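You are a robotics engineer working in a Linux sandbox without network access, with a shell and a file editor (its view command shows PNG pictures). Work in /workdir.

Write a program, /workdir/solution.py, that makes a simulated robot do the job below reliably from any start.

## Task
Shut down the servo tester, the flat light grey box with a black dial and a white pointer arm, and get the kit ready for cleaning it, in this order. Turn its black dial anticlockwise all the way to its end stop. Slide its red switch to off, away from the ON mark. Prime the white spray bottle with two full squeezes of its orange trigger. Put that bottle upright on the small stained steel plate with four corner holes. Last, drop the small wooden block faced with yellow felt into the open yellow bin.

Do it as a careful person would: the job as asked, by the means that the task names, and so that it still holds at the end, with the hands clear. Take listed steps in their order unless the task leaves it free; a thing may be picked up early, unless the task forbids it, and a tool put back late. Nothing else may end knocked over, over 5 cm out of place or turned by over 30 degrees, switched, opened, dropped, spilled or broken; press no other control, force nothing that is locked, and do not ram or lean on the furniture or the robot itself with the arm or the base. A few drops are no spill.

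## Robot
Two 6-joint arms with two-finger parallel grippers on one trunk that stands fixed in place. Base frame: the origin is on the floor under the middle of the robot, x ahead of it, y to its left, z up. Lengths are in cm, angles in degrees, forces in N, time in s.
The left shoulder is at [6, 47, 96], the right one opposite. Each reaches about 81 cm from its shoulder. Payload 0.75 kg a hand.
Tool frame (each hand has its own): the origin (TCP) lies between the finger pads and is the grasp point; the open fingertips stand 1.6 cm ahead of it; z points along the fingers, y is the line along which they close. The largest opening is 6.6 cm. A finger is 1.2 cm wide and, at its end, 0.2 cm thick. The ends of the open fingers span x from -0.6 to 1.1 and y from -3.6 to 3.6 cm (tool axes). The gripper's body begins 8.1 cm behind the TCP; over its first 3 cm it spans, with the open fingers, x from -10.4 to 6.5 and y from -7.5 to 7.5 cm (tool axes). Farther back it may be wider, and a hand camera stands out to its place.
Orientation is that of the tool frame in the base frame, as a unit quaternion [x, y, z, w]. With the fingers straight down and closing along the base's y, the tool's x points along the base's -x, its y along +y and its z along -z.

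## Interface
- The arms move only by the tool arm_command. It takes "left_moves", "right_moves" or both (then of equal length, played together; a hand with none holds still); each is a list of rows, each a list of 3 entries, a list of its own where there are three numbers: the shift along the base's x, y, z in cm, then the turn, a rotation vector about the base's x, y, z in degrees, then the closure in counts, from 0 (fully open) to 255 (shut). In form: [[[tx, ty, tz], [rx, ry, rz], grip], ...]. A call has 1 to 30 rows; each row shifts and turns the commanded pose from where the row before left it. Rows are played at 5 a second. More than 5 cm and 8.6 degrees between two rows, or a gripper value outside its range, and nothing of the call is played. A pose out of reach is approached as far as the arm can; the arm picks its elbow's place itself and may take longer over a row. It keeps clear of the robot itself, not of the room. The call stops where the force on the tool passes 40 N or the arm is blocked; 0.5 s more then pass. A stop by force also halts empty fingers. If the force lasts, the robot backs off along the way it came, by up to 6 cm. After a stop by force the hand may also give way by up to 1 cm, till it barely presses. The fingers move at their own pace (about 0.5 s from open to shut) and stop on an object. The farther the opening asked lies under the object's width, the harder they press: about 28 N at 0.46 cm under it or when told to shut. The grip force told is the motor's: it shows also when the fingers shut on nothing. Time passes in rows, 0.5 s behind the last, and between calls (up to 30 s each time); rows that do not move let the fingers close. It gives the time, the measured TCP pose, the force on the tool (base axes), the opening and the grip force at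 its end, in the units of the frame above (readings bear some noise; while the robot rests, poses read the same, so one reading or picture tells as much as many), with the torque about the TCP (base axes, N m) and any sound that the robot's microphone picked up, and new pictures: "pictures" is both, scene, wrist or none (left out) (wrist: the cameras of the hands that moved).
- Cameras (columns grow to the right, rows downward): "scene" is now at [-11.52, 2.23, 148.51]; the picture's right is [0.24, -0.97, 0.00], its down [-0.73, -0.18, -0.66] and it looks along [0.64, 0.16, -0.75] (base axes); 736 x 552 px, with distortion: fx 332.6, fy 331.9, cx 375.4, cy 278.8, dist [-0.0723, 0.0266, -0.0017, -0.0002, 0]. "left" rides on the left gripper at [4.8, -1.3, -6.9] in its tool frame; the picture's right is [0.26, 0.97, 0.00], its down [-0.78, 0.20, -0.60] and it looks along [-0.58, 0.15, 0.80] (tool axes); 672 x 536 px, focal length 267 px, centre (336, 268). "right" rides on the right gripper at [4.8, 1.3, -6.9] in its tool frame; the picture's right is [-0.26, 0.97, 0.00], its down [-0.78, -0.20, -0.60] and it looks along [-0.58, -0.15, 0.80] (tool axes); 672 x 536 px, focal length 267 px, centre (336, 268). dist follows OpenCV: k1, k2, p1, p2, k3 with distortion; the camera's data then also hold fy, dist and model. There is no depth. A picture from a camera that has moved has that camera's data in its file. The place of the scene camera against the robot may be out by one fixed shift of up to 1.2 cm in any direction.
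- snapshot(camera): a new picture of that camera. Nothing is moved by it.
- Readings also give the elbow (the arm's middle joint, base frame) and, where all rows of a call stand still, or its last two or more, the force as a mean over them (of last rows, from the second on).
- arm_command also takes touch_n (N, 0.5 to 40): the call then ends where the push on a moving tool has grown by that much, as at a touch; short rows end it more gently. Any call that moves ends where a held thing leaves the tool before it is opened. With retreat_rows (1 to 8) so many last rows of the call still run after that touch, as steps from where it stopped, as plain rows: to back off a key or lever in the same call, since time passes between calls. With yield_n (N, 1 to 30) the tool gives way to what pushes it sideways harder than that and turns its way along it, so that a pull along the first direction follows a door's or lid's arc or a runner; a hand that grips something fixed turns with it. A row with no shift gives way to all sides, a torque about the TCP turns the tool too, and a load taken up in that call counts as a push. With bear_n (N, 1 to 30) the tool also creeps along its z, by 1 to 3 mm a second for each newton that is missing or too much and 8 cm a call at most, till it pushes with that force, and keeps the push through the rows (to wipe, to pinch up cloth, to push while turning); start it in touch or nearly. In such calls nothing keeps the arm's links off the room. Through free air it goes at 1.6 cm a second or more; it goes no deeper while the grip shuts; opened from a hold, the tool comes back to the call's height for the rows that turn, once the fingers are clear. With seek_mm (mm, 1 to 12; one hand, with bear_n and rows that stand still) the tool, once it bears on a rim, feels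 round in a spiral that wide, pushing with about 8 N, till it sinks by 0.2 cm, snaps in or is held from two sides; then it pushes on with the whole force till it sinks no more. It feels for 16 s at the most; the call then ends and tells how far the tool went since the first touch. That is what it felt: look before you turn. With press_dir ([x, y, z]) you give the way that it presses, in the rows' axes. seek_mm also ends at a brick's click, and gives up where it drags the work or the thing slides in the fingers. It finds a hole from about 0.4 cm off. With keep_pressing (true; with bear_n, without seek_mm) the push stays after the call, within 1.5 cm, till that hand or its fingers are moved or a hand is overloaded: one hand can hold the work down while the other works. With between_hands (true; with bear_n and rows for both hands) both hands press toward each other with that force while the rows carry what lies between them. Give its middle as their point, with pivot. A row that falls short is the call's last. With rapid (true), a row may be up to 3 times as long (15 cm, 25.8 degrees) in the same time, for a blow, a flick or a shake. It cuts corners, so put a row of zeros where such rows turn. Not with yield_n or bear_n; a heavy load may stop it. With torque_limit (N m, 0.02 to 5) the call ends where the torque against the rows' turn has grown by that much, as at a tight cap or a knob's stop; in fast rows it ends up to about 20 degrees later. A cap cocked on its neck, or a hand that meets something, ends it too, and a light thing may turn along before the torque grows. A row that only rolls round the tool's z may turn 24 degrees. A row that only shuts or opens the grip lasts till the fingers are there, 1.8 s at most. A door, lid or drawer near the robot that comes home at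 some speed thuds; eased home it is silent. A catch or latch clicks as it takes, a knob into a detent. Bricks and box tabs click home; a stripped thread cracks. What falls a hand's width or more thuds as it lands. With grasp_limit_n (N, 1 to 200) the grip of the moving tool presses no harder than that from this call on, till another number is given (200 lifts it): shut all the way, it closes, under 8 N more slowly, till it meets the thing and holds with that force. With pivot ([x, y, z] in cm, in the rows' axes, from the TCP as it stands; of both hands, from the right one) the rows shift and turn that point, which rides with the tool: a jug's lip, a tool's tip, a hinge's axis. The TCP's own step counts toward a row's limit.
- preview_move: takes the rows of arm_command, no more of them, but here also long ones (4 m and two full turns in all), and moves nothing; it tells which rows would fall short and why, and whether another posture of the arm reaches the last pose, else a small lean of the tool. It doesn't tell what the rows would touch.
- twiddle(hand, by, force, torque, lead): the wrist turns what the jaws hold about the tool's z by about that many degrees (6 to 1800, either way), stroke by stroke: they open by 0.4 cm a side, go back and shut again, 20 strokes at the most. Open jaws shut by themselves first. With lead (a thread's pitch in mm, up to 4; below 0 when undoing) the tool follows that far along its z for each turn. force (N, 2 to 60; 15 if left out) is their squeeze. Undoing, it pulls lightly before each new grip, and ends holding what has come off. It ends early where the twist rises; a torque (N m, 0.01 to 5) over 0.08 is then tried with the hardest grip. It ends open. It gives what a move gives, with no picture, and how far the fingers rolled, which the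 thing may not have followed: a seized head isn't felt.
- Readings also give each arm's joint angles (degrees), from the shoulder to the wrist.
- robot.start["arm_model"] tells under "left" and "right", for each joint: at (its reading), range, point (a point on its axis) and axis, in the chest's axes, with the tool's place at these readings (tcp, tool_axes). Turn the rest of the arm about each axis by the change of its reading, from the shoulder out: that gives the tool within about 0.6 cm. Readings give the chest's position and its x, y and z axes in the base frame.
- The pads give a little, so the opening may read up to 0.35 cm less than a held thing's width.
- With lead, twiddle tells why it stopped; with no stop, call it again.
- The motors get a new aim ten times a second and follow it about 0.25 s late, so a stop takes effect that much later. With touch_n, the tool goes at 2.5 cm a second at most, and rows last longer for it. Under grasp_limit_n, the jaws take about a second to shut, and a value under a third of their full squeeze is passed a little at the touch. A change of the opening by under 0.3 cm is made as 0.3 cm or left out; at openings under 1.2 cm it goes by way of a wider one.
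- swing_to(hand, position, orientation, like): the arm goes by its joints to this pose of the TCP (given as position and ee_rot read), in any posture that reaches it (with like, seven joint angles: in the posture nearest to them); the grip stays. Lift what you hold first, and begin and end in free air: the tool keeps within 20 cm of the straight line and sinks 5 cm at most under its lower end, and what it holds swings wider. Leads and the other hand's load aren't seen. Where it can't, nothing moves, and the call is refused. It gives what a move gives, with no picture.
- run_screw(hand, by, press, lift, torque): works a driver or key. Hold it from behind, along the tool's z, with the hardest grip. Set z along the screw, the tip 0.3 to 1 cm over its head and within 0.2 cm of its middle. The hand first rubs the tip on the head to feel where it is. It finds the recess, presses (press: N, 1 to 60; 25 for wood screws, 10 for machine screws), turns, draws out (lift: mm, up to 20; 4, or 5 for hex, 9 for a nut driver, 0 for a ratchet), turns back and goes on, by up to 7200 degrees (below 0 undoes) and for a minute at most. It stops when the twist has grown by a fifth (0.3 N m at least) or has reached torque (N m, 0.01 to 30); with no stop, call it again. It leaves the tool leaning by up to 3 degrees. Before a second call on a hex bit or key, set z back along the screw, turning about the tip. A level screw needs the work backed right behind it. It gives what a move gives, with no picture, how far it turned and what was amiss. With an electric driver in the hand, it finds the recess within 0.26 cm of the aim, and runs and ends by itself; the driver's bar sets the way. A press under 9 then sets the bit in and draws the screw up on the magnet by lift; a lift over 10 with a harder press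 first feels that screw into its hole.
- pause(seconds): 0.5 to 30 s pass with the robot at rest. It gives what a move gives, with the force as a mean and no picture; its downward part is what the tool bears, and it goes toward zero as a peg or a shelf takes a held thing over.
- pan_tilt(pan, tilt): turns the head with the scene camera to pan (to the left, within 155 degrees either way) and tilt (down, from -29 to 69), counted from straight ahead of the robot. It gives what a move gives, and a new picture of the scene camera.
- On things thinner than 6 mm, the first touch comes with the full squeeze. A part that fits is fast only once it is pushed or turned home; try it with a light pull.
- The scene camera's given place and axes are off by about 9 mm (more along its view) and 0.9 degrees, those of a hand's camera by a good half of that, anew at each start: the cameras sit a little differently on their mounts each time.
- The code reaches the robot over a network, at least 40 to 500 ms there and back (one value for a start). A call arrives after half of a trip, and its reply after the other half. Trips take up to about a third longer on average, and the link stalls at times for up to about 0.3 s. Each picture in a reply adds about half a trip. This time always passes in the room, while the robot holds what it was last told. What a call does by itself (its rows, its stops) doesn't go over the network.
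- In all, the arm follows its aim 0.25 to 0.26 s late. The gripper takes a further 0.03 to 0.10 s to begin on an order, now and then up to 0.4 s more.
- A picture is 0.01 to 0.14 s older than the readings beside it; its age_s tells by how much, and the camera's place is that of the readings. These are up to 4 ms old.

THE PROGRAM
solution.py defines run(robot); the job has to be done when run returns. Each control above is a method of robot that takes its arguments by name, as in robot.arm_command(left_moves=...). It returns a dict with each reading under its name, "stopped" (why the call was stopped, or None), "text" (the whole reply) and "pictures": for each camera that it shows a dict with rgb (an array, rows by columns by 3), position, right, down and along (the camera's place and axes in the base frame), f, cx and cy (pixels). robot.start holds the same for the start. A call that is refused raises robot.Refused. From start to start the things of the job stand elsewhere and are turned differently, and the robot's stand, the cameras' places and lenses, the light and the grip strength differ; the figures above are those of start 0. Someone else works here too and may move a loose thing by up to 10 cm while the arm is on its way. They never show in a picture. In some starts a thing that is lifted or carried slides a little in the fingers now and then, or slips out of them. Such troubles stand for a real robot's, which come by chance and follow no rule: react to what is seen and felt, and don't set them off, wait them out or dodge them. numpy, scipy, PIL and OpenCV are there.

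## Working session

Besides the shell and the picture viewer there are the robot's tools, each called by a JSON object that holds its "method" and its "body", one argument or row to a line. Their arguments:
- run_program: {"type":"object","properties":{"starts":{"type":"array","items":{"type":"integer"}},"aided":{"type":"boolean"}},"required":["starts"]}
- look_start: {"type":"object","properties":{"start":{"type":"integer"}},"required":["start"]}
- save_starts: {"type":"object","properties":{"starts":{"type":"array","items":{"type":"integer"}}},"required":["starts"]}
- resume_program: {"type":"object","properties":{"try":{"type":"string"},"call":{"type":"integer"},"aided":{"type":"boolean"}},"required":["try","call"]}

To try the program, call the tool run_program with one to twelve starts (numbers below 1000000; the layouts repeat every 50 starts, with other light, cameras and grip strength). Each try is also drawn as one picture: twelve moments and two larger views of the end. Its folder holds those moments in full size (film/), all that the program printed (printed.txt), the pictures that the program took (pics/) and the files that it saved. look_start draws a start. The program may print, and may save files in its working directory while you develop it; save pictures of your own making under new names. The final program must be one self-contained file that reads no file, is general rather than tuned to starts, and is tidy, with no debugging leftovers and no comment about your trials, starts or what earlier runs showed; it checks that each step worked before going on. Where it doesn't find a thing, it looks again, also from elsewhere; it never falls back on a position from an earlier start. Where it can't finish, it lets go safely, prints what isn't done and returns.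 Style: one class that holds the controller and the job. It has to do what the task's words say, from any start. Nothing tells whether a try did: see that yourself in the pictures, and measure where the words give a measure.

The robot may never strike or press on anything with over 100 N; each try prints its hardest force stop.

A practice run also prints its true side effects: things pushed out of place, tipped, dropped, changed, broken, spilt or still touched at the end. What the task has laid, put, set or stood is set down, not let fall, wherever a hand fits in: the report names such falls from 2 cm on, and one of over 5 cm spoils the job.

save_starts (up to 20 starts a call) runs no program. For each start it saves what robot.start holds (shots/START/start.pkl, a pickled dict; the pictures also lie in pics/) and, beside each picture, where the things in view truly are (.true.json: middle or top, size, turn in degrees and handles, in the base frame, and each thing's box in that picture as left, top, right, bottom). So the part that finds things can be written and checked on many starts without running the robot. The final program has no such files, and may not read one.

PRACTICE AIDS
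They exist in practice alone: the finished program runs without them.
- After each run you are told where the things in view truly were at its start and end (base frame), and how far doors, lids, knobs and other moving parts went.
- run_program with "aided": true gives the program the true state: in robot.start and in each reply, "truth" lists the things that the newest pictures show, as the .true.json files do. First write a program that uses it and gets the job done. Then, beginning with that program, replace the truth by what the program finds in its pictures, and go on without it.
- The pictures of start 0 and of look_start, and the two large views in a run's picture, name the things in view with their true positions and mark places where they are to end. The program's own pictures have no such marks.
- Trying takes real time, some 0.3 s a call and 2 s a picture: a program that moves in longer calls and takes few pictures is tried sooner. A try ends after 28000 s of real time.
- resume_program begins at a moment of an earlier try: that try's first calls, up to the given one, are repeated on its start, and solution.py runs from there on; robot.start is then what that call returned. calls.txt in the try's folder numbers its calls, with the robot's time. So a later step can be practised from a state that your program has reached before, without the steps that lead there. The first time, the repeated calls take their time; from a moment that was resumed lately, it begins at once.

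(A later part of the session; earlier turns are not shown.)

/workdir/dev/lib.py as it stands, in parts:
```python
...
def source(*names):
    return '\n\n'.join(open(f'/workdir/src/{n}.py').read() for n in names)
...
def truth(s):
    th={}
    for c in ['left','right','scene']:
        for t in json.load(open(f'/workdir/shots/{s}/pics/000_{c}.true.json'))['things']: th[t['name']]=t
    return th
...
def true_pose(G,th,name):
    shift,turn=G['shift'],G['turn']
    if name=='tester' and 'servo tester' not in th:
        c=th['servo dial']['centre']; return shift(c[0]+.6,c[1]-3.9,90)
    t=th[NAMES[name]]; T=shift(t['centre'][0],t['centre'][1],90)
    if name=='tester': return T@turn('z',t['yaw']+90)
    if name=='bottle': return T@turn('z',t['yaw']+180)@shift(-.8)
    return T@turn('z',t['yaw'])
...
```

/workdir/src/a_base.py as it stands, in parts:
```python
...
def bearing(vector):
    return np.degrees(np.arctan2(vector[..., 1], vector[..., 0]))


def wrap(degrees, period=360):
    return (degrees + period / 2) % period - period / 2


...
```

```bash
cd /workdir && cat src/c_job.py
```

```text
# ---------------------------------------------------------------- the job

STANDOFF = 12
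PARK = (28, 52, 119)
DIAL_STOP = 60
SWITCH_TOP = 4.0
PLATE_TOP, BIN_RIM = 0.5, 5.2
TRIGGER_OPEN, TRIGGER_SHUT, TRIGGER_TOP = 1.48, 0.8, 16.75
NECK_Z, BLOCK_GRIP_Z = 15.1, 2.7
ATTEMPTS = 8

# Expected errors: of a thing found from afar, of the hand against its readings, and their growth in a move.
THING_DOUBT = np.array([2, 2, 0.2, 0.3, 0.3, 7])
HAND_DOUBT = np.array([0.2, 0.2, 0.2, 2.5, 2.5, 2.5])
GROWING_DOUBT = np.array([0.15, 0.15, 0.02, 0.1, 0.1, 1, 0.1, 0.1, 0.1, 0.6, 0.6, 0.6])


def grasp_at(point, heading, lean, depth, roll=0):
    """Tool pose that has the point in the middle of the pads, depth ahead of the TCP."""
    return tool_pose(point, heading, lean) @ turn('z', roll) @ shift(-0.28, 0, -depth)


def about(point, pose):
    return shift(point) @ pose @ shift(-np.asarray(point))


def raised(pose, way):
    return shift(0, 0, way) @ pose


def backed(pose, way):
    return pose @ shift(0, 0, -way)


def option(cost, grasp, *stations):
    """A way to work on a thing: the tool's pose on it, and the poses that this frame then passes."""
    return Record(cost=cost, grasp=grasp, stations=stations)


def new_thing(name, parts, sure, rests=()):
    """sure is the merit from which a find is trusted; rests are other ways in which the thing can lie."""
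    return Record(name=name, parts=parts, sure=sure, rests=[np.eye(4), *rests], pose=None, merit=0.0)


class Job:
    """Controller of both arms and the steps of the job. A RuntimeError is a setback: the step starts anew."""

    def __init__(self, robot):
        self.robot = robot
        self.rng = np.random.default_rng(0)
        self.hands = [Record(name=name, side=side, opening=OPEN_GAP, slack=np.zeros(6), skew=np.eye(4),
                             mount_score=0.0, load=None, engaged=False, way_out=[])
                      for name, side in (('right', 1), ('left', -1))]
        self.read(robot.start)
        self.head = robot.start['head pan, tilt']
        for hand in self.hands:
            view = view_of(robot.start['pictures'][hand.name])
            hand.mount = hand.given_mount = inv(hand.pose) @ view.pose
            self.calibrate(hand, view)
        self.bottle = new_thing('bottle', bottle_model(), 0.18)
        self.block = new_thing('block', block_model(), 0.33)
        self.bin = new_thing('bin', bin_model(), 0.3)
        self.tester = new_thing('tester', tester_model(), 0.17)
        self.plate = new_thing('plate', plate_model(), 0.17)
        self.things = [self.bottle, self.block, self.bin, self.tester, self.plate]
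        self.drift = np.zeros(3)
        self.landmark = None
        self.doubt = None
        self.bench = None
        self.squeezes = 0

    def run(self):
        steps = [('turn the dial to its stop', self.turn_dial),
                 ('slide the switch to off', self.switch_off),
                 ('prime the bottle', self.prime_bottle),
                 ('put the bottle on the plate', self.place_bottle),
                 ('drop the block into the bin', self.drop_block)]
        for number, (name, step) in enumerate(steps):
            if not self.attempt(name, step):
                print('Not done:', '; '.join(name for name, _ in steps[number:]))
                return
        print('All done.')

    def attempt(self, name, step):
        """Run a step until it reports that its result holds; the hands end clear in any case."""
        for _ in range(ATTEMPTS):
            try:
                self.withdraw()
                if step():
                    break
            except (RuntimeError, self.robot.Refused) as setback:
                print(f'Setback ({name}): {setback}')
        else:
            step = None
        try:
            self.withdraw()
        except (RuntimeError, self.robot.Refused) as setback:
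            print(f'Setback (withdrawing): {setback}')
        return step is not None

    # ------------------------------------------------------------ moving

    def read(self, reply):
        for hand in self.hands:
            hand.pose = shift(np.array(reply[hand.name + '_position']))
            hand.pose[:3, :3] = Rotation.from_quat(reply[hand.name + '_ee_rot']).as_matrix()
            hand.joints = np.delete(reply[hand.name + '_joint angles'], 2)
            hand.gap = reply[hand.name + '_finger_gap']

    def call(self, control, **arguments):
        reply = control(**arguments)
        self.read(reply)
        if reply['stopped']:
            raise RuntimeError(reply['stopped'])
        return reply

    def play(self, hand, aims, openings, **options):
        """Send the steps between the aims as rows; gives the text of the replies."""
        rows = []
        for (a, b), opening in zip(pairwise(aims), openings):
            move, spin = step_between(a, b)
            count = int(max(norm(move) / 4.8, norm(spin) / 8.4)) + 1
            closure = int(np.clip(255 * (1 - opening / OPEN_GAP), 0, 255))
            rows += [[(move / count).tolist(), (spin / count).tolist(), closure]] * count
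        return ' '.join(self.call(self.robot.arm_command, **{hand.name + '_moves': rows[i:i + 30]}, **options)['text']
                        for i in range(0, len(rows), 30))

    def grip(self, hand, opening, force=200):
        hand.opening = opening
        self.play(hand, [hand.pose] * 2, [opening], grasp_limit_n=force)

    def move(self, hand, *goals, pace=2.0, openings=None):
        """Lead the tool straight through the goals, allowing for the sag and friction of the joints."""
        flip = np.sign(hand.joints[4]) or 1
        path = straight([hand.pose] + [goal @ inv(hand.skew) for goal in goals], pace)
        postures = solve(hand, path, flip)
        if not smooth(postures):
            raise RuntimeError('the arm cannot follow this line')
        aims = []
        for joints, change in zip(postures, np.diff(postures, axis=0, prepend=postures[:1])):
            band = friction_band(joints)
            hand.slack = np.clip(hand.slack + 12 * change, -band, band)
            aims.append(links(hand, joints + sag(joints) + hand.slack)[1])
        text = self.play(hand, aims, openings or [hand.opening] * len(path))
        hand.opening = openings[-1] if openings else hand.opening
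        reached = solve(hand, hand.pose, flip)
        stuck = abs(reached - postures[0]) < 0.1
        hand.slack = np.clip(hand.slack + stuck * (postures[-1] - reached), -band, band)
        return text

    def settle(self, hand, goal, tolerance=0.12):
        for _ in range(4):
            miss, spin = step_between(hand.pose @ hand.skew, goal)
            if norm(miss) < tolerance and norm(spin) < 1:
                return
            self.move(hand, goal)
        if norm(step_between(hand.pose @ hand.skew, goal)[0]) > tolerance + 0.4:
            raise RuntimeError('the hand does not get to its place')

    def swing(self, hand, joints):
        pose = links(hand, joints)[1]
        self.call(self.robot.swing_to, hand=hand.name, position=pose[:3, 3].tolist(),
                  orientation=Rotation.from_matrix(pose[:3, :3]).as_quat().tolist(),
                  like=np.insert(joints, 2, 0).tolist())
        band = friction_band(joints)
        hand.slack = np.clip(joints - hand.joints - sag(joints), -band, band)

    def travel(self, hand, goal):
        """Go through free air to a posture, by a way round if the direct one comes too near anything."""
        def room(joints):
            balls = arm_balls(hand, joints)
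            return np.min([distance(balls, self.things), height(balls) - 3, wrist_radius(joints) - 4,
                           joint_room(joints)], axis=0)

        def way(via):
            return np.vstack([np.linspace(start, via, 9), np.linspace(via, goal, 9)[1:]])

        start = hand.joints
        middle, shares = (start + goal) / 2, np.linspace(0, 1, 17)
        wanted = np.minimum(6, np.minimum(room(start) + 15 * shares, room(goal) + 15 * shares[::-1])) - 1
        best, best_lack = None, np.inf
        for spread in np.linspace(0, 40, 300):
            postures = way(middle + spread * (self.rng.standard_normal(6) - (0, 0.5, 0, 0, 0, 0)))
            lack = (wanted - room(postures)).max()
            if lack < best_lack:
                best, best_lack = postures, lack
            if lack <= 0:
                break
        if best_lack > 2:
            raise RuntimeError('no free way')
        for number, joints in enumerate(best):
            far = abs(joints - hand.joints).max() > (8 if number == 8 and spread else 40)
            if number == 16 or far and abs(joints[4]) > 15:
                self.swing(hand, joints)

    def park(self, hand):
        goal = solve(hand, tool_pose(np.multiply(PARK, (1, -hand.side, 1)), 0, 15), 1)
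        if abs(goal - hand.joints).max() > 8:
            self.travel(hand, goal)

    def set_down(self, hand, goal):
        """Lower what the hand holds to the goal, and on until it is borne."""
        load = hand.load
        for depth in (0.6, 1.2, 1.8):
            target = raised(goal, -depth) @ load.grasp
            self.move(hand, target, pace=0.5)
            if (hand.pose @ hand.skew)[2, 3] > target[2, 3] + 0.2:
                break
        self.release(hand, load.opening)
        load.thing.pose = goal

    def release(self, hand, opening):
        self.grip(hand, opening)
        hand.load = None

    def put_back(self, hand):
        """Set what the hand holds down where it came from or, failing that, where it is."""
        load = hand.load
        origin, load.origin = load.origin, None
        if hand.gap < load.width - 1:
            self.release(hand, load.opening)
        elif origin is None:
            self.set_down(hand, raised(load.thing.pose, load.height - load.thing.pose[2, 3]))
        else:
            self.carry(hand, *self.route(hand, raised(origin, 2)))
            self.set_down(hand, origin)

    def back_out(self, hand):
        """Free the fingers from the work and draw them straight back, as far as the arm can."""
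        while hand.way_out:
            self.settle(hand, hand.way_out.pop(0), 0.25)
        pose, flip = hand.pose @ hand.skew, np.sign(hand.joints[4]) or 1
        for way in np.arange(STANDOFF, 2, -1.5):
            if smooth(solve(hand, straight([hand.pose, backed(hand.pose, way + 0.5)], 2), flip)):
                self.move(hand, backed(pose, 2), backed(pose, way))
                break
        hand.engaged = False

    def withdraw(self):
        """Let go safely of whatever is held and take both hands out of the way."""
        for hand in self.hands:
            if hand.load:
                self.put_back(hand)
            elif hand.engaged and hand.opening < hand.gap - 0.3:
                self.grip(hand, hand.gap + 1.5)
            if hand.engaged:
                self.back_out(hand)
            self.park(hand)

    # ------------------------------------------------------------ seeing

    def picture(self, camera):
        return view_of(self.robot.snapshot(camera=camera)['pictures'][camera])

    def scene_view(self):
        view = self.picture('scene')
        view.pose = shift(self.drift) @ view.pose
        for hand in self.hands:
            balls = arm_balls(hand, hand.joints)
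            centres = apply(inv(view.pose), balls[:, :3])
            for pixel, radius in zip(project(view, centres), (balls[:, 3] + 1) * view.focus[0] / centres[:, 2]):
                if radius > 0:
                    cv2.circle(view.hidden, pixel.astype(int).tolist(), int(radius), 1, -1)
        return view

    def calibrate(self, hand, view):
        """Learn from the open fingers' outline how the camera truly sits on the hand."""
        for depth in (-1.3, -0.45, 0.45, 1.3):
            seed = hand.given_mount @ shift(0, 0, depth)
            fit = locate(finger_model(hand.gap), view, lambda state: inv(seed @ twist(state)),
                         np.diag([0.4, 0.4, 0.3, 0.5, 0.5, 0.5]) ** 2, self.rng)
            if fit.score > hand.mount_score:
                hand.mount, hand.mount_score = seed @ twist(fit.state), fit.score

    def hand_view(self, hand):
        """A picture of the hand's camera, placed by all that is known, with the fingers masked."""
        view = self.picture(hand.name)
        hand.pose = view.pose @ inv(hand.given_mount)
        if hand.mount_score < 0.87 and hand.gap > OPEN_GAP - 0.2:
            self.calibrate(hand, view)
        view.pose = hand.pose @ hand.skew @ hand.mount
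        hide(view, finger_model(hand.gap), inv(hand.mount), 7)
        if hand.load:
            hide(view, hand.load.thing.parts, inv(hand.load.grasp @ hand.mount), 12)
        return view

    def views(self):
        """The scene from the head, then the bench from each hand in turn."""
        for pan, tilt in ((0, 45), (-20, 36)):
            if abs(np.subtract(self.head, (pan, tilt))).max() > 2:
                self.head = self.call(self.robot.pan_tilt, pan=pan, tilt=tilt)['head pan, tilt']
            yield self.scene_view()
        for (x, y, heading), hand in product(((34, 16, 15), (44, 30, 60)), self.hands):
            self.travel(hand, solve(hand, tool_pose((x, -y * hand.side, 120), heading * hand.side, 20), 1))
            self.grip(hand, OPEN_GAP)
            view = self.hand_view(hand)
            self.park(hand)
            yield view

    def find(self, thing, view, maps):
        """Look for the thing where it last was, else everywhere."""
        fits = [] if thing.pose is None else [settle_on(thing.parts, view, maps, thing.pose, self.rng, 4)]
        for rest in thing.rests:
            if not any(fit.merit > 1.2 * thing.sure for fit in fits):
                fits.append(search(thing.parts, view, maps, rest, self.rng))
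        fit = max(fits, key=lambda fit: fit.merit)
        if fit.merit > max(thing.merit, 0.6 * thing.sure):
            thing.pose, thing.merit = fit.pose, fit.merit
            hide(view, thing.parts, inv(view.pose) @ thing.pose, 1)

    def survey(self, *needed):
        """Find all things anew, looking from further places while a needed one is in doubt."""
        for thing in self.things:
            thing.merit = 0.0
        for number, view in enumerate(self.views()):
            maps = likeness(view)
            for thing in self.things:
                if thing.merit < thing.sure:
                    self.find(thing, view, maps)
            if number == 0:
                self.bench = Record(view=view, likeness=maps['bench'])
                self.use_landmark()
            if all(thing.merit >= thing.sure for thing in needed):
                break
        for thing in needed:
            if not thing.merit:
                raise RuntimeError(f'the {thing.name} is not to be seen')

    def use_landmark(self):
        """Learn the scene camera's error from a thing that a hand has just seen from near."""
        if self.landmark and self.landmark.thing.merit:
            error = self.landmark.position - self.landmark.thing.pose[:3, 3]
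            if norm(error) < 7:
                self.correct_scene(error)
        self.landmark = None

    def correct_scene(self, error, but=None):
        correction = shift(error[0], error[1])
        self.drift = self.drift + correction[:3, 3]
        self.bench.view.pose = correction @ self.bench.view.pose
        for thing in self.things:
            if thing is not but and thing.pose is not None:
                thing.pose = correction @ thing.pose

    def look(self, hand, thing, loose=None):
        """Fit the thing in the hand's picture, and with it the hand's skew against its readings.

        loose gives how far the thing may have moved since the last look. Gives the picture, truly placed.
        """
        view = self.hand_view(hand)
        if loose is not None:
            self.doubt[:6, :6] += np.diag(np.square(loose))

        def place(state):
            camera = hand.pose @ hand.skew @ twist(state[..., 6:]) @ hand.mount
            return inv(camera) @ thing.pose @ twist(state[..., :6])

        fit = locate(thing.parts, view, place, self.doubt, self.rng, 12)
        if fit.score < 0.25 or fit.seen < 0.15:
            raise RuntimeError(f'the {thing.name} is not where it was')
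        thing.pose, hand.skew = thing.pose @ twist(fit.state[:6]), hand.skew @ twist(fit.state[6:])
        self.doubt = fit.cov + np.diag(GROWING_DOUBT ** 2)
        view.pose = hand.pose @ hand.skew @ hand.mount
        return view

    def first_look(self, hand, thing):
        """Sight a thing known only from the scene picture, and put the other things right by it."""
        before = thing.pose[:3, 3]
        self.doubt = np.diag(np.r_[THING_DOUBT, HAND_DOUBT] ** 2)
        self.doubt[:3, :3] = thing.pose[:3, :3].T @ self.doubt[:3, :3] @ thing.pose[:3, :3]
        self.doubt[3:6, 3:6] = thing.pose[:3, :3].T @ self.doubt[3:6, 3:6] @ thing.pose[:3, :3]
        view = self.look(hand, thing)
        error = thing.pose[:3, 3] - before
        if norm(error) > 3.5:
            self.landmark = Record(thing=thing, position=thing.pose[:3, 3])
            raise RuntimeError(f'the {thing.name} is {norm(error):.0f} cm from where it seemed to be')
        self.correct_scene(error, but=thing)
        return view

    def look_at_load(self, hand):
        """See how the held thing now lies in the fingers."""
        load = hand.load
        view = self.picture(hand.name)
        hide(view, finger_model(hand.gap), inv(hand.mount), 7)
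        fit = locate(load.thing.parts, view, lambda state: inv(hand.mount) @ twist(state) @ inv(load.grasp),
                     np.diag([0.4, 0.15, 0.4, 1.5, 6, 1.5]) ** 2, self.rng, 12)
        if fit.score > 0.3:
            load.grasp = load.grasp @ inv(twist(fit.state))

    # ------------------------------------------------------------ planning

    def clearance(self, hand, postures, thing):
        """Least distance of the arm to the bench and to all things but the one that it works on."""
        balls = arm_balls(hand, postures)
        body, fingers = balls[..., :-FINGER_BALLS, :], balls[..., -FINGER_BALLS:, :]
        others = [other for other in self.things if other is not thing]
        tall = [other for other in others if other is self.bottle]
        return np.min([distance(body, others), distance(fingers, tall), height(body)])

    def plan(self, thing, options):
        """The best of the options, with the hand and the first posture for it, or None if none is feasible."""
        options = list(options)
        if not options:
            return None
        keys = np.array([[thing.pose, *choice.stations] @ choice.grasp for choice in options])
        keys = np.concatenate([backed(keys[:, :1], STANDOFF), keys, backed(keys[:, -1:], 8)], axis=1)
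        plans = []
        for hand, flip in product(self.hands, (1, -1)):
            strains = strain(solve(hand, keys, flip)).max(1)
            plans += [Record(cost=choice.cost + 2 * worst ** 3, hand=hand, flip=flip, poses=poses, thing=thing,
                             grasp=choice.grasp, origin=thing.pose, stations=choice.stations)
                      for choice, poses, worst in zip(options, keys, strains) if worst < 1]
        best = None
        for plan in sorted(plans, key=lambda plan: plan.cost):
            if best and plan.cost >= best.cost:
                break
            postures = solve(plan.hand, straight(plan.poses, 4), plan.flip)
            if strain(postures).max() < 1 and smooth(postures):
                room = self.clearance(plan.hand, postures, thing)
                plan.cost, plan.start = plan.cost + 0.1 * max(0, 6 - room) ** 2, postures[0]
                if room > 2 and not (best and plan.cost >= best.cost):
                    best = plan
        return best

    def approach(self, plan, opening, stops=(7, 3.5)):
        """Bring the open fingers round the thing, steering by the hand's camera."""
        hand, thing = plan.hand, plan.thing
        self.grip(hand, OPEN_GAP)
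        self.travel(hand, plan.start)
        hand.skew = np.eye(4)
        self.first_look(hand, thing)
        hand.opening, hand.engaged = opening, True
        self.settle(hand, backed(thing.pose @ plan.grasp, STANDOFF - 1), 0.6)
        for way in stops:
            self.settle(hand, backed(thing.pose @ plan.grasp, way), 0.3)
            view = self.look(hand, thing)
        return view

    def close_in(self, plan):
        for way in (2.2, 0):
            self.settle(plan.hand, backed(plan.thing.pose @ plan.grasp, way))

    def pinch(self, hand, force, least, most):
        self.grip(hand, 0, force)
        self.call(self.robot.pause, seconds=0.5)
        if not least < hand.gap < most:
            raise RuntimeError(f'the fingers shut to {hand.gap:.1f} cm, which is not what they should hold')
```

```bash
cd /workdir && cat src/d_steps.py
```

```text
    # ------------------------------------------------------------ carrying

    def bottle_options(self, goals):
        """Ways to take the bottle by its neck, clear of the trigger, to one of the goals (cost, pose)."""
        start = self.bottle.pose
        grasps = [*product(range(-90, 91, 15), (60, 75, 88)), *product((170, 180, -170), [88])]
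        for (heading, lean), (cost, goal) in product(grasps, goals):
            grasp = grasp_at((0, 0, NECK_Z), heading, lean, 0.2)
            if all(abs(bearing((pose @ grasp)[:2, 2])) < 115 for pose in (start, goal)):
                yield option(cost + abs(lean - 80) / 40 + (heading / 180) ** 2, grasp,
                             raised(start, 2), raised(goal, 2), goal)

    def block_options(self, goals):
        """Ways to take the block from above, across its width, to one of the goals (cost, pose)."""
        start = self.block.pose
        for side, lean, (cost, goal) in product((0, 180), (0, 15, 30, 45), goals):
            yield option(cost + lean / 60, grasp_at((0, 0, BLOCK_GRIP_Z), side, lean, 0.6),
                         raised(start, 8), raised(goal, 5), goal)

    def plate_goals(self):
        centre, own = self.plate.pose[:3, 3], bearing(self.bottle.pose[:2, 0])
        for change in range(-120, 121, 20):
            across = abs(wrap(own + change - bearing(self.plate.pose[:2, 0]), 180))
            yield (abs(change) / 150 + across / 150,
                   shift(centre[0], centre[1], BENCH_Z + PLATE_TOP) @ turn('z', own + change))

    def bin_goals(self):
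        for side, skew, tip in product((0, 180), (0, -10, 10), (0, -14, 14, -28, 28)):
            level = BIN_RIM + 1.3 - BLOCK_GRIP_Z + 2.7 * abs(np.sin(np.radians(tip)))
            yield (abs(skew) / 20 + abs(tip) / 20, self.bin.pose @ shift(0, 0, level) @ turn('z', side + skew)
                   @ about((0, 0, 1.85), turn('x', tip)))

    def pick_up(self, plan):
        """Grasp the bottle or the block and lift it clear of the bench."""
        hand, thing = plan.hand, plan.thing
        opening, least, most = (4.8, 2, 3.3) if thing is self.bottle else (OPEN_GAP, 3.9, 4.9)
        self.approach(plan, opening)
        self.close_in(plan)
        self.pinch(hand, 200, least, most)
        hand.load = Record(thing=thing, grasp=inv(thing.pose) @ hand.pose @ hand.skew, origin=thing.pose,
                           height=thing.pose[2, 3], opening=opening, width=hand.gap)
        self.carry(hand, raised(thing.pose, 2.2))

    def carry(self, hand, *stations):
        """Move what the hand holds through the stations, and see that it is still held."""
        load = hand.load
        try:
            self.move(hand, *(station @ load.grasp for station in stations), pace=1.5)
        finally:
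            load.thing.pose = hand.pose @ hand.skew @ inv(load.grasp)
        if hand.gap < load.width - 1:
            raise RuntimeError(f'the {load.thing.name} has slipped out')

    def route(self, hand, goal):
        """Stations that take what the hand holds to the goal, as low as the things on the way allow."""
        thing, start = hand.load.thing, hand.load.thing.pose
        points = np.vstack([part.points for part in thing.parts])
        others = [other for other in self.things if other not in (thing, self.plate)]
        way = goal[:3, 3] - start[:3, 3]
        side = np.cross(way, (0, 0, 1)) / max(norm(way[:2]), 1e-3)
        flip, routes = np.sign(hand.joints[4]), []
        for level, aside in product(BENCH_Z + np.array([0, 5.5, 8]), (0, -4, 4, -8, 8, -13, 13)):
            stations = [raised(pose, max(0, level - pose[2, 3]))
                        for pose in (start, shift(aside * side) @ between(start, goal, 0.5), goal)]
            path = straight([start, *stations, goal], 3)
            postures = solve(hand, path @ hand.load.grasp @ inv(hand.skew), flip)
            if smooth(postures):
                corners = np.insert(apply(path, points), 3, 0, axis=-1)
                room = min(distance(corners, others).min(), self.clearance(hand, postures, thing))
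                cost = (level - BENCH_Z) / 3 + abs(aside) / 10 + max(0, 3 - room) ** 2 + strain(postures).max() ** 6
                routes.append((cost, stations))
        if not routes:
            raise RuntimeError('no way to carry it there')
        return [*min(routes, key=lambda route: route[0])[1], goal]

    def is_bare(self, points):
        view = self.bench.view
        return sample(self.bench.likeness, project(view, apply(inv(view.pose), points))) > 0.1

    def free_places(self, thing):
        """Poses in which the thing could stand on the bare bench with room round its foot, in random order."""
        corners = np.vstack([part.points for part in thing.parts])
        rim = corners[corners[:, 2] < 1] * (1, 1, 0)
        rim = rim * (1 + 1.8 / norm(rim, axis=1, keepdims=True))
        foot = np.vstack([rim, 0.7 * rim, 0.35 * rim])
        here, others = thing.pose[:3, 3], [other for other in self.things if other is not thing]
        spots = bench_grid(1.5)
        spots = spots[(norm(spots - here, axis=1) < 28) & (self.is_bare(spots) | (norm(spots - here, axis=1) < 3))]
        for _ in range(3000):
            change = self.rng.uniform(-100, 100)
            pose = shift(self.rng.choice(spots)) @ turn('z', bearing(thing.pose[:2, 0]) + change)
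            points = apply(pose, foot)
            if ((self.is_bare(points) | (norm(points - here, axis=1) < 5.5)).mean() > 0.98
                    and distance(np.insert(points, 3, 0.5, axis=1), others) > 0):
                yield pose

    def prepare(self, thing, options, movers):
        """The plan for the options; if there is none, move one of the movers to where there is, and give None."""
        plan = self.plan(thing, options())
        if plan:
            return plan
        for mover in movers:
            start, ways = mover.pose, []
            carry_options = self.bottle_options if mover is self.bottle else self.block_options
            for goal in islice(self.free_places(mover), 400):
                first = self.plan(mover, carry_options([(norm(goal - start) / 30, goal)]))
                mover.pose = goal
                second = first and self.plan(thing, options())
                mover.pose = start
                if second:
                    ways.append((first.cost + second.cost, first))
                if len(ways) == 12:
                    break
            if ways:
                self.transfer(min(ways, key=lambda way: way[0])[1])
                return None
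        raise RuntimeError(f'no hand gets at the {thing.name}')

    def transfer(self, plan):
        """Pick the thing up and set it down at the plan's last station."""
        hand, goal = plan.hand, plan.stations[-1]
        self.pick_up(plan)
        self.carry(hand, *self.route(hand, raised(goal, 1.7)))
        self.look_at_load(hand)
        self.settle(hand, raised(goal, 1.2) @ hand.load.grasp, 0.3)
        self.set_down(hand, goal)

    # ------------------------------------------------------------ the steps
    # A step gives True once it has seen its result, and else is run again.

    def tester_plan(self, options):
        """Plan work on the tester; if the bottle stands in the way, move that aside and give None."""
        self.survey(self.tester, self.bottle)
        plan = self.plan(self.tester, options())
        if not plan:
            self.relocate(self.bottle, self.tester.pose[:2, 3] + (-3, 28), lambda: self.plan(self.tester, options()))
        return plan

    def dial_options(self):
        for heading, lean, stroke in product(range(-180, 180, 15), (0, 12, 24, 36), (90, 46)):
            yield option(lean / 50 + (stroke < 90), grasp_at(DIAL, heading, lean, 0.75),
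                         *(self.tester.pose @ about(DIAL, turn('z', share * stroke)) for share in (0.5, 1)))

    def turn_dial(self):
        plan = self.tester_plan(self.dial_options)
        if not plan:
            return False
        hand, tester = plan.hand, self.tester
        view = self.approach(plan, 4.2)
        mark = dial_mark(view, inv(view.pose) @ tester.pose)
        if mark is None:
            raise RuntimeError('the mark on the dial does not show')
        stroke = min(bearing((inv(plan.origin) @ plan.stations[-1])[:2, 0]), max(wrap(DIAL_STOP - mark), 0) + 9)
        self.close_in(plan)
        self.pinch(hand, 8, 1.7, 2.7)
        held = inv(tester.pose) @ hand.pose @ hand.skew
        self.move(hand, *(tester.pose @ about(DIAL, turn('z', angle)) @ held for angle in np.linspace(0, stroke, 19)[1:]),
                  pace=4)
        self.grip(hand, 4.2)
        self.move(hand, backed(hand.pose @ hand.skew, 4))
        self.grip(hand, OPEN_GAP)
        self.doubt[6:, 6:] += np.diag(HAND_DOUBT ** 2)
        view = self.look(hand, tester, (0.5, 0.5, 0, 0, 0, 4))
        mark = dial_mark(view, inv(view.pose) @ tester.pose)
        return mark is not None and abs(mark - DIAL_STOP) < 5

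    def switch_options(self):
        knob = np.r_[SWITCH_ON[:2], SWITCH_TOP]
        for heading, lean in product(range(-180, 180, 15), (0, 12, 24, 36)):
            depth = 1.6 - (0.38 - 0.5 * np.sin(np.radians(lean))) / np.cos(np.radians(lean))
            yield option(lean / 50 + abs(wrap(heading, 90)) / 30, grasp_at(knob, heading, lean, depth),
                         self.tester.pose @ shift(-SWITCH_TRAVEL))

    def switch_off(self):
        plan = self.tester_plan(self.switch_options)
        if not plan:
            return False
        hand, tester = plan.hand, self.tester
        view = self.approach(plan, 3.2)
        slid = switch_travel(view, inv(view.pose) @ tester.pose, self.rng) or 0.0
        if slid < 0.85 * SWITCH_TRAVEL:
            plan.grasp = shift(-slid) @ plan.grasp
            self.close_in(plan)
            self.pinch(hand, 200, 0.7, 2.1)
            start = hand.pose @ hand.skew
            end = tester.pose @ shift(slid - SWITCH_TRAVEL - 0.5) @ inv(tester.pose) @ start
            self.move(hand, raised(start, -1), raised(end, -1), end, pace=0.3)
            self.grip(hand, 3.2)
            self.move(hand, backed(hand.pose @ hand.skew, 4))
        self.grip(hand, OPEN_GAP)
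        tester.parts = tester_model(SWITCH_TRAVEL)
        view = self.look(hand, tester, (0.5, 0.5, 0, 0, 0, 4))
        slid = switch_travel(view, inv(view.pose) @ tester.pose, self.rng) or 0.0
        tester.parts = tester_model(slid)
        return slid > 0.85 * SWITCH_TRAVEL

    def trigger_options(self):
        """Ways to span neck and trigger from the side, with the fingers' upper edges at TRIGGER_TOP."""
        for side, lean in product((-90, 90), (55, 65, 75, 88)):
            edge = (1 + 0.6 * np.cos(np.radians(lean))) / np.sin(np.radians(lean))
            grasp = grasp_at((TRIGGER_OPEN, 0, TRIGGER_TOP - edge), side, lean, 0.4)
            if abs(bearing((self.bottle.pose @ grasp)[:2, 2])) < 115:
                yield option(abs(lean - 85) / 25, grasp)

    def prime_bottle(self):
        bottle = self.bottle
        self.survey(bottle)
        plan = self.plan(bottle, self.trigger_options())
        if not plan:
            self.relocate(bottle, (46, -5), lambda: self.plan(bottle, self.trigger_options()))
            return False
        hand = plan.hand
        self.approach(plan, OPEN_GAP)
        start, forward = bottle.pose @ plan.grasp, bottle.pose[:3, 0]
        self.close_in(plan)
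        # The open fingers barely clear neck and trigger and could drag the bottle, so they leave below the trigger.
        hand.way_out = [raised(start, -1.4), shift(-1.2 * forward) @ raised(start, -1.6)]
        stages = [shift(share * (TRIGGER_SHUT - TRIGGER_OPEN) * forward) @ start for share in (0.1, 0.5, 1, 1, 1)]
        while self.squeezes < 2:
            heard = self.move(hand, *stages, openings=[5.7, 5.1, 4.4, 0, 0])
            full = 'click' in heard or 4 < hand.gap < 4.9
            self.squeezes += full
            self.move(hand, *stages[1::-1], start, openings=[5.1, 5.7, OPEN_GAP])
            if not full:
                raise RuntimeError('the trigger did not go all the way')
            self.settle(hand, start, 0.2)
        return True

    def on_plate(self):
        offset = (inv(self.plate.pose) @ self.bottle.pose)[:2, 3]
        return (abs(offset) < (2.5, 1.5)).all()

    def sight(self, thing):
        """Measure from near where a low thing lies."""
        plan = self.plan(thing, [option(lean / 50, grasp_at((0, 0, 0), heading, lean, 0) @ shift(0, 0, -4))
                                 for heading, lean in product(range(0, 360, 30), (0, 20, 40))])
        if plan:
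            self.grip(plan.hand, OPEN_GAP)
            self.travel(plan.hand, plan.start)
            plan.hand.skew = np.eye(4)
            self.first_look(plan.hand, thing)
            self.park(plan.hand)

    def place_bottle(self):
        bottle, plate = self.bottle, self.plate
        self.survey(bottle, plate)
        if self.on_plate():
            return True
        self.sight(plate)
        plan = self.plan(bottle, self.bottle_options(list(self.plate_goals())))
        if plan:
            self.transfer(plan)
        else:
            self.relocate(bottle, (plate.pose[0, 3] - 8, -4),
                          lambda: self.plan(bottle, self.bottle_options(list(self.plate_goals()))))
        return False

    def drop_block(self):
        block, box = self.block, self.bin
        self.survey(block, box, self.bottle)
        plan = self.plan(block, self.block_options(list(self.bin_goals())))
        if not plan:
            self.relocate(block, (box.pose[0, 3] - 10, 14),
                          lambda: self.plan(block, self.block_options(list(self.bin_goals()))))
            return False
        hand, in_bin = plan.hand, inv(box.pose) @ plan.stations[-1]
        self.pick_up(plan)
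        self.carry(hand, *self.route(hand, raised(box.pose @ in_bin, 5)))
        self.look_at_load(hand)
        self.first_look(hand, box)
        self.settle(hand, raised(box.pose @ in_bin, 2.5) @ hand.load.grasp, 0.25)
        self.look(hand, box)
        self.settle(hand, box.pose @ in_bin @ hand.load.grasp, 0.25)
        self.release(hand, 5.8)
        self.move(hand, raised(hand.pose @ hand.skew, 4))
        self.grip(hand, OPEN_GAP)
        block.pose = None
        view = self.look(hand, box, (0.5, 0.5, 0, 0, 0, 4))
        return bin_filled(view, inv(view.pose) @ box.pose)


def run(robot):
    Job(robot).run()
```

```bash
cd /workdir && cat dev/hook.py && cat build.sh lg.sh dev/edit.py && cat dev/t_plan.py && cat dev/lib.py && ls . dev && nproc
```

```text
import sys, time, json, traceback
sys.path.insert(0, '/workdir/dev')
import lib
np.set_printoptions(linewidth=200, suppress=True, precision=2)
G = globals()


class Spy:
    def __init__(s, robot):
        s.r = robot; s.start = robot.start; s.Refused = robot.Refused; s.truth = {}; s.n = 0; s.note(robot.start); s.time = 0
    def note(s, r):
        for t in r.get('truth', []): s.truth[t['name']] = t
        s.time = r.get('time', getattr(s, 'time', 0))
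        return r
    def __getattr__(s, name):
        def f(**k):
            s.n += 1
            r = s.note(getattr(s.r, name)(**k))
            if 'heard' in r.get('text', ''): print('      [%d] heard' % s.n, r['text'].split('heard')[-1][:60].strip())
            if r.get('stopped'): print('      [%d] STOPPED' % s.n, r['stopped'])
            return r
        return f


class DevJob(Job):
    ims = []
    def say(s, *a): print('%5.1f [%d]' % (s.robot.time, s.robot.n), *a, flush=True)
    def err(s, thing):
        if thing.pose is None: return '-'
        try: T = lib.true_pose(G, s.robot.truth, thing.name)
        except KeyError: return '(%.1f %.1f %.1f y%.0f t%.0f)' % (*thing.pose[:3, 3], bearing(thing.pose[:2, 0]), tilt_of(thing.pose))
        e = thing.pose[:3, 3] - T[:3, 3]
        return 'err(%.1f %.1f %.1f y%.0f t%.0f)' % (*e, wrap(bearing(thing.pose[:2, 0]) - bearing(T[:2, 0]), 360 if thing.name in ('bottle', 'tester') else 180), tilt_of(thing.pose))
    def attempt(s, name, step):
        def logged():
            s.say('==', name)
            r = step(); s.say('   ->', r); return r
        return super().attempt(name, logged)
    def survey(s, *needed):
        t = time.process_time()
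        try: super().survey(*needed)
        finally: s.say('survey %.1fs' % (time.process_time() - t), ' '.join('%s %.2f %s' % (t.name, t.merit, s.err(t)) for t in s.things))
    def plan(s, thing, options, hands=None):
        t = time.process_time(); p = super().plan(thing, options, hands)
        if p:
            z = p.poses[1][:3, 2]
            s.say('plan %.1fs' % (time.process_time() - t), thing.name, p.hand.name, 'flip', p.flip, 'cost %.2f' % p.cost, 'heading %.0f lean %.0f' % (bearing(-p.poses[1][:2, 0] + z[:2]), 180 - tilt_of(p.poses[1])), p.start.round())
        else: s.say('plan', thing.name, 'none')
        return p
    def look(s, hand, thing, loose=None):
        try: return super().look(hand, thing, loose)
        finally:
            f, parts, view, place = LAST
            s.say('  look', thing.name, 'score %.2f seen %.2f' % (f.score, f.seen), s.err(thing), 'd', f.state[[0, 1, 2, 5]], 'skew', step_between(np.eye(4), hand.skew)[1].round(1), 'mount %.2f' % hand.mount_score)
            s.keep(thing.name)
    def keep(s, name):
        f, parts, view, place = LAST
        s.ims.append(lib.label(lib.draw(G, parts, view, place(f.state) if not hasattr(f, 'placed') else f.placed, 300, 25), '%d %s %.2f' % (s.robot.n, name, f.score)))
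    def look_at_load(s, hand):
        super().look_at_load(hand); f = LAST[0]; s.say('  load score %.2f seen %.2f' % (f.score, f.seen), f.state); s.keep('load')
    def close_in(s, plan):
        super().close_in(plan); m, r = step_between(plan.hand.pose @ plan.hand.skew, plan.thing.pose @ plan.grasp); s.say('  closed in, miss', m, r.round(1))
    def pinch(s, hand, *a):
        try: super().pinch(hand, *a)
        finally: s.say('  pinch gap', hand.gap)
    def move(s, hand, *goals, **k):
        r = super().move(hand, *goals, **k)
        if k.get('openings'): s.say('  squeeze gap', hand.gap)
        if k.get('pace') in (0.3, 0.5): s.say('  slow move miss', step_between(hand.pose @ hand.skew, goals[-1])[0], 'gap', hand.gap)
        return r


def _wrap(name):
    f = G[name]
    def g(*a, **k):
        r = f(*a, **k); print('        ', name, r); return r
    G[name] = g
for _n in ('dial_mark', 'switch_travel', 'bin_filled'): _wrap(_n)
_locate = locate
LAST = None
def locate(parts, view, place, cov, rng, effort=8):
    f = _locate(parts, view, place, cov, rng, effort)
    f.placed = place(f.state)
    v = Record(**vars(view))
    G['LAST'] = (f, parts, v, place)
    return f


def run(robot):
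    job = DevJob(Spy(robot))
    try: job.run()
    except Exception: traceback.print_exc(file=sys.stdout); raise
    finally:
        if job.ims: lib.sheet(job.ims, 'looks.png', 6)
        print('cpu %.0f s' % time.process_time())
#!/bin/bash
cd /workdir
python - "$1" <<'PY'
import sys
r=lambda n:open(f'/workdir/src/{n}.py').read()
s=r('a_base')+'\n\n'+r('b_arm')+'\n\n'+r('c_job')+'\n'+r('d_steps')
if sys.argv[1]=='dev':
    h=open('/workdir/dev/hook.py').read()
    s+=h+"\n\n_print=print\n_log=open('log.txt','w')\ndef print(*a,**k):\n    k.pop('flush',None); k.pop('file',None); _print(*a,file=_log,flush=True,**k)\n    if str(a[0]).startswith(('Setback','Not done','All done')): _print(*a)\n"
open('/workdir/solution.py','w').write(s); compile(s,'s','exec'); print(len(s.splitlines()),'lines')
PY
#!/bin/bash
# lg.sh run from count
sed -n "/$2/,\$p" runs/$1/log.txt | grep -v "^ *dial_mark\|^ *switch_travel" | head -${3:-30} | sed -e 's/err//g; s/score //; s/ mount / m/; s/  */ /g; s/\[ /[/g' | cut -c1-${4:-170}
def edit(name,*pairs):
    p=f'/workdir/src/{name}.py'; s=open(p).read()
    for a,b in zip(pairs[::2],pairs[1::2]):
        assert s.count(a)==1,(s.count(a),a)
        s=s.replace(a,b)
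    open(p,'w').write(s)
def block(name,start,end,new):
    p=f'/workdir/src/{name}.py'; s=open(p).read(); assert s.count(start)==1,(s.count(start),start)
    a=s.index(start); b=s.index(end,a+1) if end else len(s)
    open(p,'w').write(s[:a]+new+s[b:])
import sys; sys.path.insert(0,'/workdir/dev')
from lib import *
exec(source('a_base','b_arm','c_job')+'\n'+source('d_steps'))
G=globals()
class Off(Job):
    def __init__(s,n,seed):
        st=pickle.load(open(f'shots/{n}/start.pkl','rb'))
        s.calibrate=lambda *a:None
        super().__init__(Record(start=st)); th=truth(n); s.rng=np.random.default_rng(seed)
        for t in s.things: t.pose=true_pose(G,th,t.name)
        if seed:
            for t in (s.bottle,s.block):
                for _ in range(100):
                    old=t.pose; t.pose=shift(*s.rng.uniform(-7,7,2))@old@turn('z',s.rng.uniform(-20,20))
                    c=np.insert(apply(t.pose,np.vstack([p.points for p in t.parts])),3,0.5,axis=1)
                    if t.pose[0,3]>s.tester.pose[0,3]-9 and distance(c,[o for o in s.things if o is not t])>0: break
                    t.pose=old
        s.out=[]
    def is_bare(s,p):
        t=s.tester.pose[:3,3]
        return (p[...,0]>t[0]-13)&(p[...,0]<t[0]+11)&(p[...,1]>t[1])&(p[...,1]<t[1]+78)
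    def transfer(s,plan):
        a=plan.thing.pose[:2,3]; plan.thing.pose=plan.stations[-1]
        s.out.append('{%s %s %.1f (%.0f,%.0f)>(%.0f,%.0f)}'%(plan.thing.name,plan.hand.name[0],plan.cost,*a,*plan.thing.pose[:2,3]))
    def go(s):
        for name,thing,options,movers in (('dial',s.tester,s.dial_options,[s.bottle]),('sw',s.tester,s.switch_options,[s.bottle]),('trig',s.bottle,s.trigger_options,[s.bottle]),
             ('plate',s.bottle,lambda:s.bottle_options(list(s.plate_goals())),[s.bottle,s.block]),('bin',s.block,lambda:s.block_options(list(s.bin_goals())),[s.block])):
            try:
                p=s.prepare(thing,options,movers) or s.prepare(thing,options,[])
            except RuntimeError as e: s.out.append(name+' FAIL'); continue
            s.out.append('%s %s %.1f'%(name,p.hand.name[0],p.cost))
            if name=='plate': s.bottle.pose=p.stations[-1]
        return ' '.join(s.out)
if __name__=='__main__':
    seed=int(sys.argv[1])
    for n in [int(a) for a in sys.argv[2:]] or range(30):
        t=time.time(); print(n,Off(n,seed*100+n if seed else 0).go(),'%.0fs'%(time.time()-t),flush=True)
import sys,json,pickle,glob,os,time
import numpy as np, cv2
np.set_printoptions(linewidth=200,suppress=True,precision=2)
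def source(*names):
    return '\n\n'.join(open(f'/workdir/src/{n}.py').read() for n in names)
def pic(path):
    j=json.load(open(path.replace('.png','.json'))); j['rgb']=cv2.imread(path)[...,::-1].copy(); return j
def truth(s):
    th={}
    for c in ['left','right','scene']:
        for t in json.load(open(f'/workdir/shots/{s}/pics/000_{c}.true.json'))['things']: th[t['name']]=t
    return th
NAMES=dict(tester='servo tester',bottle='flux remover bottle',plate='steel plate',block='felt block',bin='parts bin')
def true_pose(G,th,name):
    shift,turn=G['shift'],G['turn']
    if name=='tester' and 'servo tester' not in th:
        c=th['servo dial']['centre']; return shift(c[0]+.6,c[1]-3.9,90)
    t=th[NAMES[name]]; T=shift(t['centre'][0],t['centre'][1],90)
    if name=='tester': return T@turn('z',t['yaw']+90)
    if name=='bottle': return T@turn('z',t['yaw']+180)@shift(-.8)
    return T@turn('z',t['yaw'])
def draw(G,parts,view,placed,size=300,pad=10):
    P,N,W=G['outline'](parts,view,placed,700); uv=G['project'](view,G['apply'](placed,P)); h,w=view.log.shape[:2]
    uv=uv[(uv>0).all(1)&(uv<[w,h]).all(1)]
    rgb=(np.exp(view.log)-15).clip(0,255); rgb[view.hidden>0]=rgb[view.hidden>0]*[1,1,.5]+[0,0,60]; rgb=rgb.astype('u1')
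    if len(uv)<2: uv=np.array([[0,0],[w,h]])
    l,t=np.maximum(uv.min(0)-pad,0).astype(int); r,b=np.minimum(uv.max(0)+pad,[w,h]).astype(int); S=size/max(r-l,b-t)
    im=cv2.resize(rgb[t:b,l:r,::-1],None,fx=S,fy=S,interpolation=cv2.INTER_CUBIC)
    for p in uv: cv2.circle(im,tuple(((p-[l,t]+.5)*S).astype(int).tolist()),0,(0,255,0),-1)
    return im
def label(im,text):
    cv2.putText(im,text,(2,12),0,.42,(0,0,0),3); cv2.putText(im,text,(2,12),0,.42,(0,255,255),1); return im
def sheet(ims,out,cols):
    h=max(i.shape[0] for i in ims); w=max(i.shape[1] for i in ims); M=np.zeros((((len(ims)+cols-1)//cols)*h,cols*w,3),'u1')
    for k,i in enumerate(ims): M[k//cols*h:k//cols*h+i.shape[0],k%cols*w:k%cols*w+i.shape[1]]=i
    cv2.imwrite(out,M)
.:
build.sh
crop.py
dev
lg.sh
m.png
m2.png
m3.png
mont.py
pics
runs
shots
solution.py
src
src_v1
start0
tab.py

dev:
__pycache__
edit.py
exp.py
fing0.py
hook.py
kin.py
lib.py
pnp0.py
t_arm.py
t_bare.py
t_bot.py
t_bot0.py
t_col.py
t_crop.py
t_dbg.py
t_fing.py
t_fing2.py
t_first.py
t_lag.py
t_lag2.py
t_maps.py
t_mark.py
t_mount.py
t_mount2.py
t_mount3.py
t_mount4.py
t_mount5.py
t_plan.py
t_rest.py
t_search.py
t_tester.py
vis.py
zoom.py
2
```

```bash
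cd /workdir && ls runs | tail -20; ls runs/016* | head -40; cat dev/exp.py
```

```text
012_start1
012_start2
012_start24
012_start5
013_start2
014_start2
015_start13
015_start16
015_start23
015_start24
015_start5
015_start9
016_start1
016_start2
016_start24
016_start3
016_start4
016_start5
017_start5
018_start5
runs/016_start1:
calls.txt
film
film.png
log.txt
looks.png
pics
printed.txt
solution.py

runs/016_start2:
calls.txt
film
film.png
log.txt
looks.png
pics
printed.txt
solution.py

runs/016_start24:
calls.txt
film
film.png
log.txt
looks.png
pics
printed.txt
solution.py

runs/016_start3:
calls.txt
film
film.png
log.txt
looks.png
pics
printed.txt
solution.py



def run(robot):
    z = [0, 0, 0]
    hand = Record(side=1)
    def go(step, n, tag):
        r = robot.arm_command(right_moves=[[step, z, 255]] * n)
        print(tag, (r['stopped'] or '')[:20], r['right_position'], r['right_force'], r['right_joint angles'][3])
        return r
    r = go([0, 0, 1.5], 3, 'up')
    home = np.array([59.4, -14.6, 109.5])
    for pace in (0.5, 1, 1.5, 2.5, 4):
        d = home - r['right_position']
        n = int(norm(d) / 1.0) + 1
        r = go((d / n).tolist(), n, 'back')
        r = go([0.743 * pace, 0.669 * pace, 0], int(round(12.4 / pace)), 'out %.1f' % pace)
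```

View /workdir/start0/pics/000_scene.png

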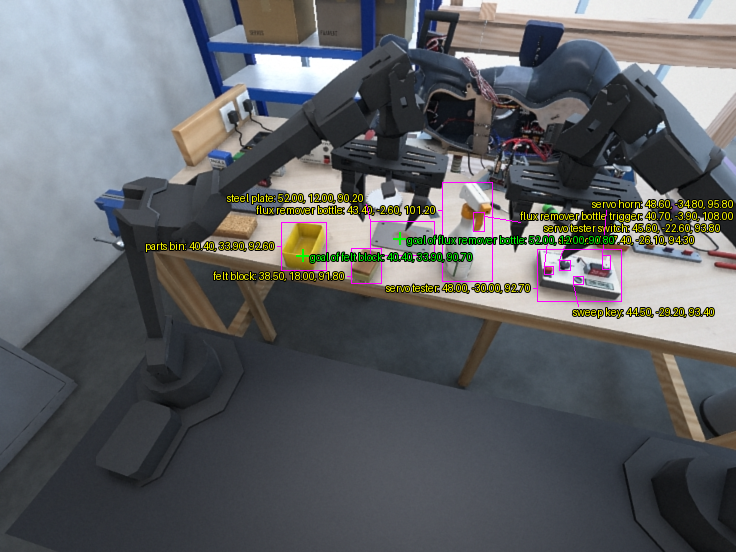

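```bash
cd /workdir && cat > dev/t_tab.py <<'E'
import sys; sys.path.insert(0,'/workdir/dev')
from lib import *
exec(source('a_base','b_arm'))
G=globals()
for n in range(30):
    th=truth(n); o=[]
    for k in ('tester','bottle','plate','block','bin'):
        T=true_pose(G,th,k); o.append('%s(%.0f,%.0f y%4.0f L%.0f R%.0f)'%(k[:3],*T[:2,3],wrap(bearing(T[:2,0]),360 if k in('bottle','tester') else 180),norm(T[:2,3]-(6,47)),norm(T[:2,3]-(6,-47))))
    print(n,' '.join(o))
E
python dev/t_tab.py
```

```text
0 tes(48,-30 y   0 L88 R45) bot(44,-2 y-155 L62 R59) pla(52,12 y -90 L58 R75) blo(38,18 y  -8 L44 R73) bin(40,34 y   4 L37 R88)
1 tes(38,-40 y   0 L93 R33) bot(28,-25 y  -9 L76 R31) pla(46,-5 y -85 L65 R58) blo(38,14 y   6 L46 R69) bin(34,26 y  54 L35 R79)
2 tes(53,-45 y   0 L103 R47) bot(57,-29 y 119 L92 R54) pla(57,-3 y -90 L71 R67) blo(46,1 y  73 L61 R62) bin(56,21 y -28 L56 R85)
3 tes(43,-35 y   0 L90 R39) bot(38,-10 y  59 L66 R49) pla(47,7 y -90 L57 R68) blo(37,9 y -15 L49 R63) bin(36,25 y -82 L37 R78)
4 tes(38,-40 y   0 L93 R33) bot(40,-18 y 148 L73 R45) pla(42,0 y -89 L59 R59) blo(30,9 y -29 L45 R61) bin(31,25 y -50 L33 R77)
5 tes(63,-30 y   0 L96 R59) bot(62,-14 y -83 L83 R65) pla(67,12 y -90 L70 R85) blo(57,1 y  55 L68 R70) bin(64,32 y -56 L60 R98)
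6 tes(53,-35 y   0 L95 R49) bot(51,-12 y -41 L74 R57) pla(57,4 y  80 L67 R72) blo(43,20 y  69 L46 R76) bin(62,30 y  -7 L59 R96)
7 tes(43,-35 y   0 L90 R39) bot(49,-16 y 136 L77 R53) pla(43,1 y  35 L59 R60) blo(34,17 y -35 L41 R69) bin(47,28 y  36 L46 R85)
8 tes(43,-35 y   0 L90 R39) bot(47,-10 y  90 L70 R56) pla(46,6 y -77 L57 R66) blo(34,7 y -83 L49 R61) bin(37,32 y -72 L34 R85)
9 tes(58,-30 y   0 L93 R55) bot(55,-6 y  -7 L73 R64) pla(60,14 y -90 L63 R81) blo(51,21 y -84 L52 R81) bin(56,35 y  24 L51 R96)
10 tes(58,-30 y   0 L93 R55) bot(50,-2 y-131 L66 R63) pla(63,16 y -81 L64 R85) blo(51,20 y  32 L52 R81) bin(66,38 y -32 L61 R104)
11 tes(48,-40 y   0 L97 R43) bot(55,-14 y  -9 L79 R59) pla(52,2 y -90 L64 R67) blo(42,7 y -42 L53 R65) bin(40,22 y -63 L42 R77)
12 tes(43,-35 y   0 L90 R39) bot(33,-19 y  92 L71 R39) pla(47,7 y -90 L57 R68) blo(37,-5 y -58 L60 R52) bin(38,22 y -37 L40 R76)
13 tes(58,-25 y   0 L89 R56) bot(53,-5 y  64 L70 R63) pla(62,17 y -90 L64 R85) blo(52,10 y   2 L59 R73) bin(61,40 y  35 L56 R103)
14 tes(38,-40 y   0 L93 R33) bot(46,-11 y  -5 L71 R54) pla(42,2 y -90 L58 R61) blo(30,6 y -19 L48 R58) bin(41,24 y  83 L42 R79)
15 tes(53,-35 y   0 L95 R49) bot(47,-18 y -87 L77 R50) pla(56,5 y -81 L65 R72) blo(44,-1 y -68 L61 R59) bin(45,24 y  26 L45 R81)
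16 tes(58,-30 y   0 L93 R55) bot(56,-13 y -20 L78 R60) pla(63,7 y   4 L70 R79) blo(48,1 y  45 L63 R64) bin(60,40 y  47 L54 R102)
17 tes(58,-30 y   0 L93 R55) bot(47,4 y -88 L59 R66) pla(61,2 y -57 L71 R74) blo(51,15 y  -7 L55 R77) bin(52,34 y  57 L48 R94)
18 tes(48,-30 y   0 L88 R45) bot(51,-10 y -60 L73 R58) pla(52,12 y -90 L58 R75) blo(39,17 y  70 L44 R72) bin(51,27 y  80 L49 R87)
19 tes(53,-25 y   0 L86 R52) bot(43,6 y  83 L55 R65) pla(57,5 y -79 L66 R73) blo(44,23 y  24 L45 R80) bin(47,37 y  56 L42 R93)
20 tes(43,-35 y   0 L90 R39) bot(40,-13 y-100 L69 R48) pla(48,4 y -87 L60 R67) blo(42,17 y  38 L46 R73) bin(35,32 y  20 L33 R84)
21 tes(48,-40 y   0 L97 R43) bot(54,-20 y -24 L82 R55) pla(48,-5 y  27 L67 R60) blo(40,15 y -76 L46 R70) bin(48,27 y  23 L47 R85)
22 tes(58,-30 y   0 L93 R55) bot(61,-1 y-179 L73 R72) pla(62,12 y -90 L66 R81) blo(49,12 y -89 L56 R73) bin(54,35 y  46 L50 R95)
23 tes(63,-35 y   0 L100 R58) bot(65,-12 y 151 L84 R69) pla(67,7 y -90 L73 R81) blo(53,13 y   2 L58 R76) bin(61,34 y  62 L57 R98)
24 tes(63,-35 y   0 L100 R58) bot(69,-11 y -78 L86 R73) pla(65,4 y -90 L73 R78) blo(55,0 y  89 L68 R68) bin(59,30 y -34 L55 R94)
25 tes(58,-30 y   0 L93 R55) bot(51,-3 y  21 L67 R63) pla(62,12 y -90 L66 R81) blo(52,17 y -52 L55 R79) bin(61,33 y  11 L57 R97)
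26 tes(48,-30 y   0 L88 R45) bot(51,-8 y  44 L71 R59) pla(52,12 y -90 L58 R75) blo(41,16 y -27 L46 R72) bin(48,30 y -75 L45 R88)
27 tes(43,-35 y   0 L90 R39) bot(52,-14 y 147 L77 R57) pla(48,12 y  82 L55 R72) blo(33,11 y -60 L45 R63) bin(42,32 y  69 L39 R87)
28 tes(48,-30 y   0 L88 R45) bot(59,-6 y 163 L75 R67) pla(52,12 y -90 L58 R75) blo(41,10 y -12 L51 R67) bin(43,26 y -21 L42 R82)
29 tes(58,-35 y   0 L97 R53) bot(54,-19 y -19 L82 R55) pla(62,6 y  81 L69 R77) blo(48,16 y -85 L52 R75) bin(62,22 y -17 L61 R89)
```

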